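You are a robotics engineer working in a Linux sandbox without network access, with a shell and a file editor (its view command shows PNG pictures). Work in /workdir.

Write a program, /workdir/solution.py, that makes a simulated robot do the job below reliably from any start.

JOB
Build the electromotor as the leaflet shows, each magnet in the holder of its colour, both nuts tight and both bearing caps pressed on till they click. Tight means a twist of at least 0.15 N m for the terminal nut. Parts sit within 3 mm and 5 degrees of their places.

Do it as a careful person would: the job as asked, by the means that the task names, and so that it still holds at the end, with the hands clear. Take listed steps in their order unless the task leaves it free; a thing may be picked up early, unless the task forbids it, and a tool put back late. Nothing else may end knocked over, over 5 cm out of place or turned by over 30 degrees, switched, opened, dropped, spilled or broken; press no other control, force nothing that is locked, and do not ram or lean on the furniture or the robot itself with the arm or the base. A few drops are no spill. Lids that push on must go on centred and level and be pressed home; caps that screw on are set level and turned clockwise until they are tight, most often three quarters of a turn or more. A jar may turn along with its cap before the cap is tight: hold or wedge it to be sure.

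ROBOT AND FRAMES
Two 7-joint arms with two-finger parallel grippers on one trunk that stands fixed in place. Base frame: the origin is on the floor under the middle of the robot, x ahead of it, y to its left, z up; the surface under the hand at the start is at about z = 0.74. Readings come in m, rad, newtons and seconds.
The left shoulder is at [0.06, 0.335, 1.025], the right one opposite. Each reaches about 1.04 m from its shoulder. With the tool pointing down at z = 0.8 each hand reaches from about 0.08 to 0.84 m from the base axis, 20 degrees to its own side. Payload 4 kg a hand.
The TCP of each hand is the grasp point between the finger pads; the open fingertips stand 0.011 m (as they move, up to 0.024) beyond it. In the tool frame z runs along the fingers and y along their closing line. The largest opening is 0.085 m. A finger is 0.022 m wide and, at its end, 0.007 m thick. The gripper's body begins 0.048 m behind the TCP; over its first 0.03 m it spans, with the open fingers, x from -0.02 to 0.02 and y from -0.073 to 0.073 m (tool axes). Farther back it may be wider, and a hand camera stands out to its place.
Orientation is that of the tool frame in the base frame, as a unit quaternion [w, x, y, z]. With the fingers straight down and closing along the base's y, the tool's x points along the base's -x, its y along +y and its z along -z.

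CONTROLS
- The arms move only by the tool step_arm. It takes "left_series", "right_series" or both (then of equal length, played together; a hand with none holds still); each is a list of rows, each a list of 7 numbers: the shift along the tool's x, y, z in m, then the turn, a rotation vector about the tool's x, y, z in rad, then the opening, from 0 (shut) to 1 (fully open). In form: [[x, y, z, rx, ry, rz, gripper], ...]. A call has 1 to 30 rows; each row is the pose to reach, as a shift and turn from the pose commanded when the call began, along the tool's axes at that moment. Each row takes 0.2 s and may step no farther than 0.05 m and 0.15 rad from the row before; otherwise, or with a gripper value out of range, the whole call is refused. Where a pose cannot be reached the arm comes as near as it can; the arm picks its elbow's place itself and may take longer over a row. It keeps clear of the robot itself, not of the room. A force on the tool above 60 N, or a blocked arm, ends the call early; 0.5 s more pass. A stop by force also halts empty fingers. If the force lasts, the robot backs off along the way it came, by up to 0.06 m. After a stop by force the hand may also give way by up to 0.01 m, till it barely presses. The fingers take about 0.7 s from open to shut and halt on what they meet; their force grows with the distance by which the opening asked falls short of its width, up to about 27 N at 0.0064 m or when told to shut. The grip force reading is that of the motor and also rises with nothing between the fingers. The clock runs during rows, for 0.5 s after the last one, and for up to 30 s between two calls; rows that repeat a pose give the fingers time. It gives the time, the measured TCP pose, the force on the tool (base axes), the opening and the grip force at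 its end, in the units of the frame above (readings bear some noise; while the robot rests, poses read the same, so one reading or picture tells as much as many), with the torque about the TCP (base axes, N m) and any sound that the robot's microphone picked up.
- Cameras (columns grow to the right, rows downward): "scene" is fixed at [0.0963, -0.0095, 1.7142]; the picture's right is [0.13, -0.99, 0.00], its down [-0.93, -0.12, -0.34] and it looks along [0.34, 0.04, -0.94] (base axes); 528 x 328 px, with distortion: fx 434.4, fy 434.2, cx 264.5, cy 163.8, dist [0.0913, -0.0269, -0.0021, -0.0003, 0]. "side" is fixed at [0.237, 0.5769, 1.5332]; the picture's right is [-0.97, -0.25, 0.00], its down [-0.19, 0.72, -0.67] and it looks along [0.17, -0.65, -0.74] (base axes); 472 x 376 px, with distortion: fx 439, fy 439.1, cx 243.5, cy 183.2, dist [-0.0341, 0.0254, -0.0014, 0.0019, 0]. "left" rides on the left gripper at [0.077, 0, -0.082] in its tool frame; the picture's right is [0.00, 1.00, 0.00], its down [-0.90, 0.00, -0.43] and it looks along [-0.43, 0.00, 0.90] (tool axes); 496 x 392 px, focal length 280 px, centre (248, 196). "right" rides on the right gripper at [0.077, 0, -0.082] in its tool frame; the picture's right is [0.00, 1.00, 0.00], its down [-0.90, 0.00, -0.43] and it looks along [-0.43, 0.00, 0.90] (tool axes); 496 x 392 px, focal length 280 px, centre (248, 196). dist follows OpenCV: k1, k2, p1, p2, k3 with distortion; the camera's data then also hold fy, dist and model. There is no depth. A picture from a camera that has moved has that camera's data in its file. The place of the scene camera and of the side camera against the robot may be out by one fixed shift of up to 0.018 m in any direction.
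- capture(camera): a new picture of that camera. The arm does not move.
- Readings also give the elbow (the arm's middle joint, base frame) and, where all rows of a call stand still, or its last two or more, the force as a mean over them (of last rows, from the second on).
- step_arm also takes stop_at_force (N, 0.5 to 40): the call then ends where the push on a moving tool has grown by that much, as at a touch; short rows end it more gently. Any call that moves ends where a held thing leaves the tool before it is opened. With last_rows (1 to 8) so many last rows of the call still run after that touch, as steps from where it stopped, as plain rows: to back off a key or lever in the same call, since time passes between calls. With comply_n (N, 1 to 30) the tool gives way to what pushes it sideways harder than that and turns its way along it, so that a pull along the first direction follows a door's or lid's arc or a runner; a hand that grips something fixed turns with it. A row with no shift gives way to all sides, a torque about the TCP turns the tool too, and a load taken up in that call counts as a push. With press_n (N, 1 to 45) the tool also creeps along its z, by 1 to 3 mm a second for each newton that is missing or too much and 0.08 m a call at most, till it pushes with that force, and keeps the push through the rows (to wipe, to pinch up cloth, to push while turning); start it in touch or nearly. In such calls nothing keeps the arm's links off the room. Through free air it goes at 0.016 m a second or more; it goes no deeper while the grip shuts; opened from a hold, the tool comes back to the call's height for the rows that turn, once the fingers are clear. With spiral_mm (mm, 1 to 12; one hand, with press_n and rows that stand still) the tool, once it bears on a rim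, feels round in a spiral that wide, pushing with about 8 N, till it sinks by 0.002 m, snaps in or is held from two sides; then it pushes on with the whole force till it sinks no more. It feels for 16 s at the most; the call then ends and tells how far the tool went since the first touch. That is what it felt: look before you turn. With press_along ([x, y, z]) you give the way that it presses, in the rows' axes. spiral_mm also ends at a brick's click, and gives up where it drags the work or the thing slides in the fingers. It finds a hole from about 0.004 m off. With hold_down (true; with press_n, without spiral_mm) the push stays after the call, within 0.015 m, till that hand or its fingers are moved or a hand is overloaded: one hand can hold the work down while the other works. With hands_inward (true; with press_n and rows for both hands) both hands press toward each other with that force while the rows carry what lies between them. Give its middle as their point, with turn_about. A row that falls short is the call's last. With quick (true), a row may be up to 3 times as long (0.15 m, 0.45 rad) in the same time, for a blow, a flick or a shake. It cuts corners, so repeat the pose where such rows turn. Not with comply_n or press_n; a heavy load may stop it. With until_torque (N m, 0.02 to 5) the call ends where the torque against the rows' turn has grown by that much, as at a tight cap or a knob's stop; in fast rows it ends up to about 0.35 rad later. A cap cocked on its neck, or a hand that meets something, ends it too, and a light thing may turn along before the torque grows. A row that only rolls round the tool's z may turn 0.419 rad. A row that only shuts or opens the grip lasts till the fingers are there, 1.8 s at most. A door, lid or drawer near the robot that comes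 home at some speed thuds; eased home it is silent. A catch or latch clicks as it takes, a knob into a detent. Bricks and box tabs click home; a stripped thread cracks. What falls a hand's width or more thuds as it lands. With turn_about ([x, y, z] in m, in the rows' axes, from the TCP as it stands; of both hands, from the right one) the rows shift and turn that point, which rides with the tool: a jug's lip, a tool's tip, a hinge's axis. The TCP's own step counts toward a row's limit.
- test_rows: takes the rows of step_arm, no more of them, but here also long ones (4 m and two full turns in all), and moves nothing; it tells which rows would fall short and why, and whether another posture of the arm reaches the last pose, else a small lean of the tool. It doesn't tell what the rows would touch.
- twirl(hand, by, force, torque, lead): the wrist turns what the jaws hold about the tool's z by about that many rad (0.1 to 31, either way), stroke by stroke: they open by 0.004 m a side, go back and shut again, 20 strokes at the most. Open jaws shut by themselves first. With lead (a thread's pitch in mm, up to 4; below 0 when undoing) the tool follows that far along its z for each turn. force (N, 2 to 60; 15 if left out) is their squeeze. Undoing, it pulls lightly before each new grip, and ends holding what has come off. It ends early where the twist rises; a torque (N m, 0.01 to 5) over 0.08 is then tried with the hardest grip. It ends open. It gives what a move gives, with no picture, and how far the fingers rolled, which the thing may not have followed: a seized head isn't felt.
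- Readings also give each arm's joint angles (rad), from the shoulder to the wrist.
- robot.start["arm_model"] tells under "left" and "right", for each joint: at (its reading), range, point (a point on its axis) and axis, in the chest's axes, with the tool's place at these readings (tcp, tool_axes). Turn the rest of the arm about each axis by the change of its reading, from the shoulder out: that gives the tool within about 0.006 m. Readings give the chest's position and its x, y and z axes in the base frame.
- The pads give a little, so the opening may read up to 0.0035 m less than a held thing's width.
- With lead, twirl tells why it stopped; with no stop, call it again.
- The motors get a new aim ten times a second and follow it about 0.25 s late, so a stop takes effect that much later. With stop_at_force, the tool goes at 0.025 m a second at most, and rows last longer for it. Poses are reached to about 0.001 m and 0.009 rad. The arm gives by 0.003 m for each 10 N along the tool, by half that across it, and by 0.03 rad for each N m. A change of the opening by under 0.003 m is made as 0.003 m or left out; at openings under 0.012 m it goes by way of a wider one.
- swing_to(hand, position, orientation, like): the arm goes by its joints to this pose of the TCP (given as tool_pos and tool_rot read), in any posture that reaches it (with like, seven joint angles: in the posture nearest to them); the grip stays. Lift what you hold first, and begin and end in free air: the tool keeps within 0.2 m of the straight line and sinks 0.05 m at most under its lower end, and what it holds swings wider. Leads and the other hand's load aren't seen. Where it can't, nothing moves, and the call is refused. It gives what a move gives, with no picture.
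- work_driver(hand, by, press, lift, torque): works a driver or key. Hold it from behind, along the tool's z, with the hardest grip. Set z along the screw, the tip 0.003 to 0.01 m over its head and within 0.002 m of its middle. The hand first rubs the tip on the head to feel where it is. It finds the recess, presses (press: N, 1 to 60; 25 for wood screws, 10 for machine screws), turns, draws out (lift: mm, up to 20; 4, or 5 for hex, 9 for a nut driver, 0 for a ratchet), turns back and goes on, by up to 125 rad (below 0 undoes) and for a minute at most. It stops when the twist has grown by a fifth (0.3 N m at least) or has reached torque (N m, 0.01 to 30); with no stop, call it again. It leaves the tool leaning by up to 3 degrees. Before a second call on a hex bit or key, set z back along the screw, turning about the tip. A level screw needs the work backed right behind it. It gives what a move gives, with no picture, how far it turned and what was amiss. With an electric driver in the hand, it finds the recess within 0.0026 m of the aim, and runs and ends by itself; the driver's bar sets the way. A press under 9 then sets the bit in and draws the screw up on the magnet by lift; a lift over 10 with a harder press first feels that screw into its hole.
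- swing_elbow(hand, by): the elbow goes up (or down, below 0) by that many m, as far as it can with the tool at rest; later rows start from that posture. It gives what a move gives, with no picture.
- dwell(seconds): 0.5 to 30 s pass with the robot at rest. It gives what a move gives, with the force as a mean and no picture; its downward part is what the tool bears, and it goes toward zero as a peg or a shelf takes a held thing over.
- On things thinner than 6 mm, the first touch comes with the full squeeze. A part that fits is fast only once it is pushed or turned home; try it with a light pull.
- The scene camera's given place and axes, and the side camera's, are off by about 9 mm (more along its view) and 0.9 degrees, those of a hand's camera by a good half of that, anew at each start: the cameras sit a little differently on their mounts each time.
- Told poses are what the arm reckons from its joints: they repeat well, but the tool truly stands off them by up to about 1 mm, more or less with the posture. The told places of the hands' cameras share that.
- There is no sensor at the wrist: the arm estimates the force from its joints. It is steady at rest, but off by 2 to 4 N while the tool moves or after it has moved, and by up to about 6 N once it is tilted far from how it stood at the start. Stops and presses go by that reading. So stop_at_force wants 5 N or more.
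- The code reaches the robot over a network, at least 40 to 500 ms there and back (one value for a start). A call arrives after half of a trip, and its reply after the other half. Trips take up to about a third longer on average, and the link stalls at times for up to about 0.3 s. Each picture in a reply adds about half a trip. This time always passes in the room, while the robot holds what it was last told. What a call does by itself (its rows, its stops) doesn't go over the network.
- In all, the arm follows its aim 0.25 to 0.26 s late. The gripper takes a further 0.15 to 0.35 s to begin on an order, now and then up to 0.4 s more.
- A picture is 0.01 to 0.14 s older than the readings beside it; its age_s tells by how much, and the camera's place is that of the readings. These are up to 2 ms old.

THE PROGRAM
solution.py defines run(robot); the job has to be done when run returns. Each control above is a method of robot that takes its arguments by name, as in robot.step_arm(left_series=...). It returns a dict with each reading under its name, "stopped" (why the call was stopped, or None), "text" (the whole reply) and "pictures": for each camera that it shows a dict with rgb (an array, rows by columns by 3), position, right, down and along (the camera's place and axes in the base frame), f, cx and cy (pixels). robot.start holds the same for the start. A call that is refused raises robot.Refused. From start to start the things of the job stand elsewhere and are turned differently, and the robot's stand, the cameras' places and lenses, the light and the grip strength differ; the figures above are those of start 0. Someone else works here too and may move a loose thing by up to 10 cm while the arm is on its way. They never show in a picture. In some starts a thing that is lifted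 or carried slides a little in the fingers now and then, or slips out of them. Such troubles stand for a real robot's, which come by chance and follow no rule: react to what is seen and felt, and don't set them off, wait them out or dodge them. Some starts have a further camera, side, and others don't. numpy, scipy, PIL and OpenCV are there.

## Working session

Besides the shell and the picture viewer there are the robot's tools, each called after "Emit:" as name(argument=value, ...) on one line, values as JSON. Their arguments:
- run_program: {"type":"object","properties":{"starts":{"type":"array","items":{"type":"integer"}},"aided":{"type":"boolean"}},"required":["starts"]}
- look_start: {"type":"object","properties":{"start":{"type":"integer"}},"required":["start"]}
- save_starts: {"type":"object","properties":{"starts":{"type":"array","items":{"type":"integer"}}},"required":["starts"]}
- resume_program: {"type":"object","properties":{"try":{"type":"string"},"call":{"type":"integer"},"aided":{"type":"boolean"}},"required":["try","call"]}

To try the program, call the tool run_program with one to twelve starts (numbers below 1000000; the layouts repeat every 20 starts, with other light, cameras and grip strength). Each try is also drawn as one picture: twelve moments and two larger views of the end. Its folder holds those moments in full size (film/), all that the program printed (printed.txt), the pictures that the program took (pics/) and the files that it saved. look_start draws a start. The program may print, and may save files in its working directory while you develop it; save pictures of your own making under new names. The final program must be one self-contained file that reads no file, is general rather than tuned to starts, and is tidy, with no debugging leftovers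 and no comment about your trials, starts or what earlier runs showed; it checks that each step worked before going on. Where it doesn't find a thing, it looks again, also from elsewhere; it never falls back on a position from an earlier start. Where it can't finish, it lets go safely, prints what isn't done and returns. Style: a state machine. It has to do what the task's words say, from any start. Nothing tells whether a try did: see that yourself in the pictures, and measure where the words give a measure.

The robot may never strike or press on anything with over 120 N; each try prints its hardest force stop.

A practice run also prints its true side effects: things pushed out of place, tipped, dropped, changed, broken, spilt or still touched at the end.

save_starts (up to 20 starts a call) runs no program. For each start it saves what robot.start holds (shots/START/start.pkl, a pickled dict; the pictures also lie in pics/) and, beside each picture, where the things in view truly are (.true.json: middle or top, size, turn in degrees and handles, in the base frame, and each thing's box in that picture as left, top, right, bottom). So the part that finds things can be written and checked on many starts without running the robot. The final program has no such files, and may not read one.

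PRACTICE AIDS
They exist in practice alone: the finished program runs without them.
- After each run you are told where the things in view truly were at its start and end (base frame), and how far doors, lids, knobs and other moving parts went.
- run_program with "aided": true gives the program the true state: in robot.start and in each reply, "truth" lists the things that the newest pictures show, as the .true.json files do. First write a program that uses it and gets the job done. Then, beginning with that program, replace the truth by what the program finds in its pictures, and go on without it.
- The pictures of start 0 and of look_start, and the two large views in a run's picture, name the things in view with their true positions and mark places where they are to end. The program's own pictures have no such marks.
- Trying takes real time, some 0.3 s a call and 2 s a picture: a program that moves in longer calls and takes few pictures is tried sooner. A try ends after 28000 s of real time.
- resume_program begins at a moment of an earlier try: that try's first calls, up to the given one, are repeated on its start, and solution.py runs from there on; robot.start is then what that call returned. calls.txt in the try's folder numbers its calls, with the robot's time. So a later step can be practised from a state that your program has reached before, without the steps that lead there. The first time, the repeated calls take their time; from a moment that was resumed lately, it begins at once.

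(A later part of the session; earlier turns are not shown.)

```bash
cd /workdir && ls && cat build.sh && cat p1_core.py
```

```text
ba0.py
build.sh
c1.py
crop.py
dev.py
devlog.py
dump.py
e1.py
e2.py
e3.py
e4.py
e5.py
e6.py
e7.py
e8.py
e_common.py
g1.pkl
g1.py
g2.py
g3.py
g4.py
g5.py
g6.py
g7.py
lib.py
lib0.py
mont.py
mount0.pkl
mounts.pkl
p1_core.py
p2_kit.py
p3_hand.py
p4_see.py
pics
runs
shots
solution.py
start0
sv.py
t1.py
t2.py
t3.py
v
z.py
cat p1_core.py p2_kit.py p3_hand.py p4_*.py p5_*.py 2>/dev/null > lib.py
cat lib.py "$@" > solution.py
import functools
import math

import cv2
import numpy as np
from scipy.ndimage import binary_fill_holes, map_coordinates
from scipy.spatial.transform import Rotation

MM = 0.001
DEG = math.pi / 180


# ---------------------------------------------------------------- poses (4 x 4 matrices)

def pose(x=0.0, y=0.0, z=0.0, rx=0.0, ry=0.0, rz=0.0):
    """Pose from a shift and a rotation vector."""
    T = np.eye(4)
    T[:3, :3] = cv2.Rodrigues(np.array([rx, ry, rz], float))[0]
    T[:3, 3] = x, y, z
    return T


def at(x=0.0, y=0.0, z=0.0, yaw=0.0):
    """Upright pose from millimetres and degrees."""
    return pose(x * MM, y * MM, z * MM, rz=yaw * DEG)


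def inv(T):
    U = np.eye(4)
    U[:3, :3] = T[:3, :3].T
    U[:3, 3] = -T[:3, :3].T @ T[:3, 3]
    return U


def carry(T, points):
    return np.asarray(points) @ T[:3, :3].T + T[:3, 3]


def unpack(T):
    """Shift and rotation vector of a pose."""
    return np.r_[T[:3, 3], Rotation.from_matrix(T[:3, :3]).as_rotvec()]


def yaw_of(T):
    return math.atan2(T[1, 0], T[0, 0])


def wrap(angle, period=2 * math.pi):
    return (angle + period / 2) % period - period / 2


# ---------------------------------------------------------------- shapes (given in mm)

def rect(length, width, z, x=0.0, y=0.0, cut=0.0):
    """Level rectangle, anticlockwise, its corners cut off by `cut`."""
    a, b = length / 2, width / 2
    ring = [(a, b), (-a, b), (-a, -b), (a, -b)]
    if cut:
        ring = [(a, b - cut), (a - cut, b), (cut - a, b), (-a, b - cut),
                (-a, cut - b), (cut - a, -b), (a - cut, -b), (a, cut - b)]
    return np.array([(x + u, y + v, z) for u, v in ring])


def circle(diameter, z, x=0.0, y=0.0, corners=20):
    t = np.arange(corners) * 2 * math.pi / corners
    return np.c_[x + diameter / 2 * np.cos(t), y + diameter / 2 * np.sin(t), np.full(corners, z)]


def box(length, width, z0, z1, x=0.0, y=0.0, bevel=0.0):
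    """A convex body is a stack of rings with the same number of corners."""
    if not bevel:
        return np.array([rect(length, width, z0, x, y), rect(length, width, z1, x, y)])
    small = length - 2 * bevel, width - 2 * bevel
    return np.array([rect(*small, z0, x, y, 0.05), rect(length, width, z0 + bevel, x, y, bevel),
                     rect(length, width, z1 - bevel, x, y, bevel), rect(*small, z1, x, y, 0.05)])


def rod(diameter, z0, z1, x=0.0, y=0.0, corners=20):
    return np.array([circle(diameter, z0, x, y, corners), circle(diameter, z1, x, y, corners)])


def along_y(body):
    """Lays an upright body down: its z becomes y."""
    return body[..., [1, 2, 0]]


def along_edges(edges, spacing):
    """Evenly spaced points on edges, and the number of the edge that each lies on."""
    span = edges[:, 1] - edges[:, 0]
    length = np.linalg.norm(span, axis=1)
    count = np.where(length < 0.5 * MM, 0, np.clip(np.round(length / (spacing * MM)), 1, 24)).astype(int)
    edge = np.repeat(np.arange(len(count)), count)
    share = np.concatenate([[]] + [(np.arange(n) + 0.5) / n for n in count if n])
    return edges[edge, 0] + share[:, None] * span[edge], edge


class Shape:
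    """Convex bodies and level marks on them, with points along all their edges.

    `screens` are bodies that take up room and hide what is behind them, but whose edges are not
    looked for in pictures.
    """

    def __init__(self, bodies=(), marks=(), screens=(), spacing=1.5):
        self.hulls, self.corners = [], []
        edges = [edge for body in bodies for edge in self._add(np.asarray(body) * MM)]
        solid = np.array(edges + [edge for body in screens for edge in self._add(np.asarray(body) * MM)])
        self.cloud = np.concatenate([along_edges(solid, 4)[0], *self.corners])
        self.middle = (self.cloud.min(0) + self.cloud.max(0)) / 2
        self.radius = np.linalg.norm(self.cloud - self.middle, axis=1).max()
        for ring in marks:
            edges += [(a * MM, b * MM, (0, 0, 1), (0, 0, 1.01)) for a, b in zip(ring, np.roll(ring, -1, 0))]
        self.edges = np.array(edges, float).reshape(-1, 4, 3)
        self.points, self.edge = along_edges(self.edges, spacing)
        span = self.edges[self.edge, 1] - self.edges[self.edge, 0]
        self.tangents = span / np.linalg.norm(span, axis=1, keepdims=True)
        self.faces = self.edges[self.edge, 2:]
        agree = (self.faces[:, 0] * self.faces[:, 1]).sum(1)
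        self.crease = (agree < 0.4) | (agree > 1.005)

    def _add(self, rings):
        middle = rings.reshape(-1, 3).mean(0)
        following = np.roll(rings, -1, 1)
        sides = np.cross(following[1:] - rings[:-1], rings[1:] - following[:-1])
        ends = np.cross(rings[[0, -1]], following[[0, -1]]).sum(1)[:, None].repeat(rings.shape[1], 1)
        normals = np.concatenate([ends[:1], sides, ends[1:]])
        anchors = np.concatenate([rings[:1], rings])
        normals /= np.linalg.norm(normals, axis=2, keepdims=True)
        normals *= np.sign(((anchors - middle) * normals).sum(2, keepdims=True))
        planes = np.concatenate([normals, (normals * anchors).sum(2, keepdims=True)], 2).reshape(-1, 4)
        radius = np.linalg.norm(rings - middle, axis=2).max()
        self.hulls.append((np.unique(planes.round(7), axis=0), middle, radius))
        self.corners.append(rings.reshape(-1, 3))
        layers, corners = rings.shape[:2]
        edges = [(rings[i, j], following[i, j], normals[i, j], normals[i + 1, j])
                 for i in range(layers) for j in range(corners)]
        return edges + [(rings[i, j], rings[i + 1, j], normals[i + 1, j], normals[i + 1, j - 1])
                        for i in range(layers - 1) for j in range(corners)]

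    def hides(self, eye, points, margin):
        """Which points the bodies, grown by `margin`, hide from the eye (all in the shape's frame)."""
        rays = points - eye
        unit = rays / np.linalg.norm(rays, axis=1, keepdims=True)
        hidden = np.zeros(len(points), bool)
        for planes, middle, radius in self.hulls:
            near = np.flatnonzero(np.linalg.norm(np.cross(unit, middle - eye), axis=1) < radius + 2 * abs(margin))
            rate = rays[near] @ planes[:, :3].T
            rate[np.abs(rate) < 1e-12] = 1e-12
            t = (planes[:, 3] + margin - planes[:, :3] @ eye) / rate
            enter = np.where(rate < 0, t, 0).max(1, initial=0)
            hidden[near] |= enter < np.where(rate > 0, t, 1).min(1, initial=1)
        return hidden

    def outline(self, eye):
        """Indices of the points that lie on an edge that shows from the eye."""
        front = ((eye - self.points)[:, None] * self.faces).sum(2) > 0
        index = np.flatnonzero((front[:, 0] != front[:, 1]) | (front.all(1) & self.crease))
        return index[~self.hides(eye, self.points[index], -0.02 * MM)]

    def distance(self, points, limit):
        """About how far the nearest point lies outside the bodies, up to `limit`."""
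        for planes, middle, radius in self.hulls:
            near = points[np.linalg.norm(points - middle, axis=1) < radius + limit]
            limit = min(limit, (near @ planes[:, :3].T - planes[:, 3]).max(1).min(initial=limit))
        return limit


def clearance(shape, place, others, limit=8.0):
    """The gap in mm, up to `limit`, between a shape at a place and other shapes at theirs."""
    gap = limit * MM
    for other, other_place in others:
        between = inv(other_place) @ place
        if np.linalg.norm(carry(between, shape.middle) - other.middle) < shape.radius + other.radius + gap:
            gap = other.distance(carry(between, shape.cloud), gap)
            gap = shape.distance(carry(inv(between), other.cloud), gap)
    return gap / MM


# ---------------------------------------------------------------- fitting shapes to pictures

class Picture:
    """A pinhole picture that can be searched for edges."""

    def __init__(self, data):
        self.rgb = np.ascontiguousarray(data["rgb"])
        self.f, self.centre = data["f"], np.array([data["cx"], data["cy"]]) - 0.5
        self.smooth = cv2.GaussianBlur(self.rgb.astype(np.float32), (0, 0), 0.6)
        self.size = np.array(self.rgb.shape[1::-1])
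        self.told = np.eye(4)
        axes = np.c_[data["right"], data["down"], data["along"]]
        self.told[:3, :3] = Rotation.from_matrix(axes).as_matrix()
        self.told[:3, 3] = data["position"]

    def project(self, points):
        """Pixels of points that are given in the camera's frame."""
        return self.centre + self.f * points[..., :2] / np.maximum(points[..., 2:], 1e-3)

    def inside(self, pixels, border=3):
        return ((pixels >= border) & (pixels < self.size - border)).all(-1)

    def colours(self, pixels):
        where = np.moveaxis(pixels[..., ::-1], -1, 0)
        return np.stack([map_coordinates(self.smooth[..., c], where, order=1, mode="nearest")
                         for c in range(3)], -1)

    def contrast(self, pixels, normals, reach):
        """Offsets along the normals, and the colour change per pixel at each of them."""
        offsets = np.arange(-math.ceil(2 * reach) - 2, math.ceil(2 * reach) + 3) / 2
        line = pixels[:, None] + offsets[None, :, None] * normals[:, None]
        beside = (normals[:, ::-1] * [1, -1])[:, None]
        profile = sum(self.colours(line + side * beside) for side in (-1, 0, 1)) / 3
        return offsets[1:-1], np.linalg.norm(profile[:, 2:] - profile[:, :-2], axis=2)

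    def edges_near(self, pixels, normals, reach):
        """Offset along each normal to the likeliest edge, and that edge's strength (0 for none)."""
        offsets, change = self.contrast(pixels, normals, reach)
        before, here, after = change[:, :-2], change[:, 1:-1], change[:, 2:]
        peaks = np.where((here >= before) & (here > after) & (here > 5), here, 0)
        best = np.argmax(np.sqrt(peaks) * np.exp(-(offsets[1:-1] / reach) ** 2), 1)
        pick = np.arange(len(best)), best
        bend = np.minimum(before[pick] - 2 * here[pick] + after[pick], -1e-6)
        fine = np.clip(0.25 * (before[pick] - after[pick]) / bend, -0.25, 0.25)
        return offsets[1:-1][best] + fine, peaks[pick]


class Sight:
    """The edges of one shape as they should show in one picture.

    `seen` is the shape's pose in the camera's frame; `others` lists shapes that may be in the
    way, with their poses in that frame.
    """

    def __init__(self, picture, shape, seen, others=()):
        self.picture = picture
        index = shape.outline(inv(seen)[:3, 3])
        self.whole = len(index)
        points = carry(seen, shape.points[index])
        keep = picture.inside(picture.project(points)) & (points[:, 2] > 0.02)
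        for other, other_seen in others:
            back = inv(other_seen)
            keep &= ~other.hides(back[:3, 3], carry(back, points), 0.5 * MM)
        self.index, points = index[keep], points[keep]
        self.points = shape.points[self.index]
        self.pixels = picture.project(points)
        ahead = picture.project(points + 0.1 * MM * shape.tangents[self.index] @ seen[:3, :3].T) - self.pixels
        self.normals = ahead[:, ::-1] * [1, -1] / np.maximum(np.linalg.norm(ahead, axis=1, keepdims=True), 1e-9)
        self.offsets = self.weights = np.zeros(len(points))

    def match(self, reach):
        """Pairs each point with an edge of the picture."""
        self.offsets, strength = self.picture.edges_near(self.pixels, self.normals, reach)
        self.weights = np.minimum(strength / 25, 1)
        return self

    def slide(self, reach):
        """Pairs the points with the picture by the one shift that puts most of them on edges."""
        steps = np.arange(-reach, reach + 0.5)
        shifts = np.stack(np.meshgrid(steps, steps), -1).reshape(-1, 2)
        offsets, change = self.picture.contrast(self.pixels, self.normals, 1.5 * reach)
        column = np.rint(2 * (shifts @ self.normals.T - offsets[0])).astype(int)
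        worth = np.sqrt(np.minimum(change, 60))[np.arange(len(self.pixels)), column].sum(1)
        self.offsets = self.normals @ shifts[np.argmax(worth)]
        self.weights = np.ones(len(self.pixels))
        return self

    def misfit(self, seen):
        moved = self.picture.project(carry(seen, self.points)) - self.pixels
        return (moved * self.normals).sum(1) - self.offsets

    def support(self):
        """Share of the points that lie on an edge of the picture."""
        if len(self.pixels) < 12:
            return 0.0
        self.match(2)
        return float(np.mean((self.weights > 0.25) & (np.abs(self.offsets) < 1)))


def fit(scene, spread, reaches=(4, 3, 2, 1.5), slide=0):
    """Finds the numbers that lay a scene's edges on those of its pictures.

    `scene(numbers)` lists the arguments of a Sight for each shape and picture. The numbers start
    at zero, and `spread` tells how far each is expected to stray from there.
    """
    spread = np.asarray(spread, float)
    free = np.flatnonzero(spread)
    numbers = np.zeros(len(spread))
    for reach in ([0] if slide else []) + list(reaches):
        sights = [Sight(*term) for term in scene(numbers)]
        sights = [s.match(reach) if reach else s.slide(slide) for s in sights]
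        weights = np.concatenate([s.weights for s in sights])

        def misfit(values):
            return np.concatenate([s.misfit(term[2]) for s, term in zip(sights, scene(values))])

        error = misfit(numbers)
        slope = np.stack([(misfit(numbers + 1e-5 * np.eye(len(spread))[k]) - error) / 1e-5 * spread[k]
                          for k in free], 1)
        step = np.zeros(len(free))
        for _ in range(5):
            trust = weights / (1 + ((error + slope @ step) / (reach / 3 or 5)) ** 2)
            step = -np.linalg.solve(slope.T @ (slope * trust[:, None]) + np.eye(len(free)),
                                    slope.T @ (error * trust) + numbers[free] / spread[free])
        numbers[free] += step * spread[free]
    return numbers
```

```bash
cd /workdir && cat p2_kit.py p3_hand.py
```

```text
# ---------------------------------------------------------------- the kit (mm; z from a thing's foot)

PLATE_TOP = 16.0
SOCKETS_Y = (55.0, -58.0)
STUD_X, PIN_X, BRUSH_Y = 44.0, 22.0, -38.0
HOLDER_X, HOLDER_Y = 26.0, 10.0


def base_shape():
    bodies, marks = [box(129, 168.9, 1, PLATE_TOP)], []
    screens = [box(67, 35, PLATE_TOP, 18.3, 0, HOLDER_Y)]
    for side in (1, -1):
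        for y in SOCKETS_Y:
            bodies.append(box(8.8, 12.1, PLATE_TOP, 17.4, side * 19.6, y))
            marks.append(circle(5.1, 18.7, side * 20, y, 12))
        bodies += [box(15.8, 35.6, 30.1, 42.2, side * HOLDER_X, HOLDER_Y),
                   rod(6, PLATE_TOP, 38, side * STUD_X, BRUSH_Y, 12),
                   rod(3.4, PLATE_TOP, 24, side * PIN_X, BRUSH_Y, 12)]
        screens.append(box(15, 35, PLATE_TOP, 30.1, side * HOLDER_X, HOLDER_Y))
    return Shape(bodies + [box(30.4, 18.4, PLATE_TOP, 30, 0, y) for y in SOCKETS_Y], marks, screens, 2.0)


def post_shape():
    def prong(side):
        levels = [(35.9, 2.2, 0), (43.7, 2.2, 0), (47.2, 4.2, 0), (48, 4.7, 0.8)]
        return np.array([rect(12 - cut - inner, 12 - 2 * cut, z, side * (12 - cut + inner) / 2)
                         for z, inner, cut in levels])
    trunk = np.array([rect(21.4, 9.4, 0), rect(24, 12, 1.6), rect(24, 12, 36)])
    return Shape([trunk, prong(1), prong(-1)])


def brush_shape():
    marks = [circle(7.5, 12, -13.6, 0, 14), circle(5.5, 12, 8.5, 0, 12), rect(13.6, 8.4, 12.3, -2.05),
             rect(9.3, 8.4, 12.3, 17.05)]
    return Shape([box(44.1, 15.8, 0, 12, -0.45), box(1, 8, 12, 45, 22.3)], marks, [box(4, 8, 45, 50, 21)])


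def armature_shape():
    bodies = [rod(37.8, -5, 25, corners=24), rod(3.6, -71.6, 65.2, corners=12), rod(13.8, -46.6, -30.5),
              rod(17.8, 65.2, 71.8), rod(8.3, -50.4, -48.2, corners=12), rod(8.3, 45.3, 47.5, corners=12)]
    return Shape([along_y(body) for body in bodies], screens=[along_y(rod(30, -12, 32))])


def standing(shape, *turns):
    """The poses in which a shape rests on a level top, its middle over the origin."""
    poses = [pose(rx=rx * DEG, ry=ry * DEG) for rx, ry in turns]
    return [pose(*-carry(T, shape.middle)[:2], -carry(T, shape.cloud)[:, 2].min()) @ T for T in poses]


class Kind:
    """A sort of part.

    `tints` are its colours. `rests` lists how it may lie, upright first, and `twin` is the least
    turn in degrees that leaves the upright part as it was. `holds` lists grips from above: the
    fingertips' place on the part and the width between them. `lead` is the height over its seat
    at which it first meets something.
    """

    def __init__(self, name, shape, tints, rests, twin, holds, lead, stand=None):
        self.name, self.shape, self.tints, self.rests = name, shape, tints, standing(shape, (0, 0), *rests)
        self.twin, self.holds, self.lead, self.stand = twin, holds, lead, stand


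BASE = base_shape()
CORNER_BLOCKS = Shape(screens=[box(26, 26, 0, 14, x, y) for x in (-60, 60) for y in (-80, 80)])
MAGNET_SHAPE = Shape([box(10, 30, 0, 40, bevel=0.6)])

POST = Kind("bearing post", post_shape(), ["white"], [(90, 0), (0, 90), (180, 0)], 180,
            [(at(0, 0, 22), 12), (at(0, 0, 22, 90), 24)], 14)
BRUSH = Kind("brush holder", brush_shape(), ["black", "gold"], [(90, 0), (-90, 0), (0, 90), (0, 221)], 360,
             [(at(-6, 0, 3), 16)], 22)
NUT = Kind("terminal nut", Shape([rod(23.2, 0.4, 14.2, corners=32)], [circle(6.5, 14.2, corners=14)]),
           ["red"], [(90, 0)], 30, [(at(0, 0, 7), 23.4)], 10, Shape(screens=[rod(4, 0, 10)]))
ARMATURE = Kind("armature", armature_shape(), ["white", "black", "gold", "red", "wood"], [], 360,
                [(at(0, 10, -6, 90), 38)], 18, Shape(screens=[box(20, 8, -22, 4, 0, y) for y in (-58, 55)]))
CAP = Kind("bearing cap", Shape([box(29.2, 17, 0, 12, bevel=0.6), rod(4.4, 12, 14, corners=12)]),
           ["gold"], [(90, 0), (0, 90), (180, 0)], 180, [(at(0, 0, 3, 90), 29), (at(0, 0, 6), 17)], 5)
RED_MAGNET, BLUE_MAGNET = (
    Kind(colour + " magnet", MAGNET_SHAPE, [colour], [(90, 0), (0, 90)], 180,
         [(at(x, 0, 23), 30) for x in (-6, 6)], 12, Shape(screens=[box(17, 37, 0, 6)]))
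    for colour in ("red", "blue"))
KINDS = POST, BRUSH, NUT, ARMATURE, CAP, RED_MAGNET, BLUE_MAGNET

# The leaflet's steps in their order: a part and its seat on the base.
STEPS = [*((POST, at(0, y, PLATE_TOP)) for y in SOCKETS_Y[::-1]),
         (BRUSH, at(-30.45, BRUSH_Y, PLATE_TOP)), (BRUSH, at(30.45, BRUSH_Y, PLATE_TOP, 180)),
         *((NUT, at(x, BRUSH_Y, 28)) for x in (-STUD_X, STUD_X)),
         (ARMATURE, at(0, 0, 54)),
         *((CAP, at(0, y, 60)) for y in SOCKETS_Y[::-1]),
         (RED_MAGNET, at(-HOLDER_X, HOLDER_Y, 30)), (BLUE_MAGNET, at(HOLDER_X, HOLDER_Y, 30))]


# ---------------------------------------------------------------- the hands
# A hand's frame lies at its TCP, with z up along the wrist, y along the closing line and x away
# from the camera.

FLIP = np.diag([-1.0, 1, -1, 1])
CAMERA = pose(-0.077, 0, 0.082, ry=-25.5 * DEG) @ np.array([[0, 1, 0, 0], [1, 0, 0, 0], [0, 0, -1, 0], [0, 0, 0, 1.0]])
FULL_OPENING = 85.0
WRIST_RANGE = 175 * DEG
SHOULDER = np.array([0.06, 0.335])


def tip_depth(opening):
    """How far the fingertips stand below the TCP (mm); they swing forward as they shut."""
    return 11.2 - 43.4 + math.sqrt(57.15 ** 2 - (37.16 - (FULL_OPENING - opening) / 2) ** 2)


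@functools.lru_cache(maxsize=64)
def finger_shapes(opening):
    """The two fingers; their links count as screens."""
    tip, inner = -tip_depth(opening), opening / 2
    profile = [(11, 37.8), (11, 4.5), (9.7, 1.3), (6.5, 0), (-6.5, 0), (-9.7, 1.3), (-11, 4.5), (-11, 37.8)]

    def finger(side):
        pad = np.array([[(x, side * y, tip + z) for x, z in profile] for y in (inner, inner + 6.65)])
        back = np.array([rect(15, thick, tip + z, 0, side * (inner + 6.7 + thick / 2))
                         for z, thick in ((3, 2), (10, 6.3), (38, 6.3))])
        links = np.array([rect(28, 29, tip + 37, 0, side * (inner + 15.5)), rect(40, 62 + 0.3 * inner - 6, 80, 0,
                                                                                 side * (34 + 0.15 * inner))])
        return Shape([pad], screens=[back, links])

    return finger(1), finger(-1)


WRIST = Shape(screens=[box(40, 80, 44, 96), rod(78, 96, 260, corners=10), box(26, 40, 79, 126, 44),
                       box(44, 36, 79, 126, -81), box(50, 90, 122, 185, -58)])


def hand_shapes(opening):
    return [*finger_shapes(round(float(opening), 1)), WRIST]


class Trouble(Exception):
    """A step did not work out."""


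class Hand:
    """One arm with its gripper and camera."""

    def __init__(self, robot, side):
        self.robot, self.side = robot, side
        self.sign = 1 if side == "left" else -1
        self.mount = CAMERA
        self.offsets, self.sounds = [], []
        self.read(robot.start)
        self.asked = min(self.opening, FULL_OPENING)

    def read(self, reply):
        w, x, y, z = reply[self.side + "_tool_rot"]
        tool = np.eye(4)
        tool[:3, :3] = Rotation.from_quat([x, y, z, w]).as_matrix()
        tool[:3, 3] = reply[self.side + "_tool_pos"]
        self.pose = tool @ FLIP
        self.force = np.array(reply[self.side + "_force"])
        self.opening = reply[self.side + "_opening"] / MM
        self.wrist = reply[self.side + "_joint angles"][6]
        self.reply = reply
        self.sounds += [line for line in reply["text"].splitlines() if line.startswith("heard")]
        return reply

    def look(self):
        """A new picture, with the camera's and the hand's poses at that moment."""
        return self.frame(self.robot.capture(camera=self.side))

    def frame(self, reply):
        picture = Picture(reply["pictures"][self.side])
        picture.hand = picture.told @ inv(CAMERA)
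        self.offsets.append(self.pose[:3, 3] - picture.hand[:3, 3])
        picture.hand[:3, 3] += np.median(self.offsets[-9:], 0)
        self.pose = picture.hand
        picture.camera = picture.hand @ self.mount
        picture.fingers = [(finger, picture.hand) for finger in hand_shapes(self.opening)[:2]]
        return picture

    def bearing(self, T):
        return math.atan2(T[1, 3] - self.sign * SHOULDER[1], T[0, 3] - SHOULDER[0])

    def wrist_at(self, T):
        """About where the last joint stands for a pose of the hand; 0 is the middle of its range."""
        return wrap(math.pi + self.sign * (self.bearing(T) - yaw_of(T)))

    def play(self, poses, openings=None, **options):
        """One call of step_arm through poses that are given relative to the hand."""
        openings = openings or [self.asked] * len(poses)
        self.asked = openings[-1]
        rows = [[*map(float, unpack(FLIP @ T @ FLIP)), opening / FULL_OPENING] for T, opening in zip(poses, openings)]
        return self.read(self.robot.step_arm(**{self.side + "_series": rows}, **options))

    def move(self, goal, pace=30.0, **options):
        """One straight move, `pace` mm a row."""
        step = unpack(inv(self.pose) @ goal)
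        count = max(np.linalg.norm(step[:3]) / (pace * MM), np.linalg.norm(step[3:]) / 0.14)
        count = min(max(math.ceil(count), 1), 29)
        return self.play([pose(*step * k / count) for k in [*range(1, count + 1), count]], **options)

    def shift(self, x=0.0, y=0.0, z=0.0, **options):
        return self.move(at(x, y, z) @ self.pose, **options)

    def travel(self, goal, pace=30.0):
        """Through free air to the goal, turning the way round that the wrist allows."""
        for _ in range(6):
            turn = wrap(yaw_of(goal) - yaw_of(self.pose))
            wrist = self.wrist + self.sign * (self.bearing(goal) - self.bearing(self.pose) - turn)
            if abs(wrist) > WRIST_RANGE + 30 * DEG:
                turn -= math.copysign(2 * math.pi, turn)
            way = goal[:3, 3] - self.pose[:3, 3]
            share = min(1.0, 140 * DEG / max(abs(turn), 1e-6), 25 * pace * MM / max(np.linalg.norm(way), 1e-6))
            stage = goal
            if share < 1:
                stage = pose(rz=share * turn) @ self.pose
                stage[:3, 3] = self.pose[:3, 3] + share * way
            reply = self.move(stage, pace)
            if reply["stopped"]:
                raise Trouble("the " + self.side + " arm was stopped: " + str(reply["stopped"]))
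            if self.near(goal, 4, 2):
                return
        raise Trouble("the " + self.side + " arm can't reach its goal")

    def near(self, goal, millimetres, degrees):
        off = unpack(inv(self.pose) @ goal)
        return np.linalg.norm(off[:3]) < millimetres * MM and np.linalg.norm(off[3:]) < degrees * DEG

    def grip(self, opening):
        self.asked = opening
        return self.play([np.eye(4)] * 2)


def mount_from_fingers(picture):
    """The camera's pose on the hand, from where the fingers show, and how well they match."""
    def attempt(guess):
        def scene(v):
            return [(picture, finger, inv(guess @ pose(*v))) for finger, _ in picture.fingers]

        v = fit(scene, [0.01] * 3 + [0.005] * 3, (6, 4, 3, 2, 1.5), slide=14)
        return guess @ pose(*v), min(Sight(*term).support() for term in scene(v))

    guesses = [CAMERA @ at(x, y, z) for x in (-5, 5) for y in (-9, 0, 9) for z in (-9, 0, 9)]
    return max(map(attempt, guesses), key=lambda found: found[1])
```

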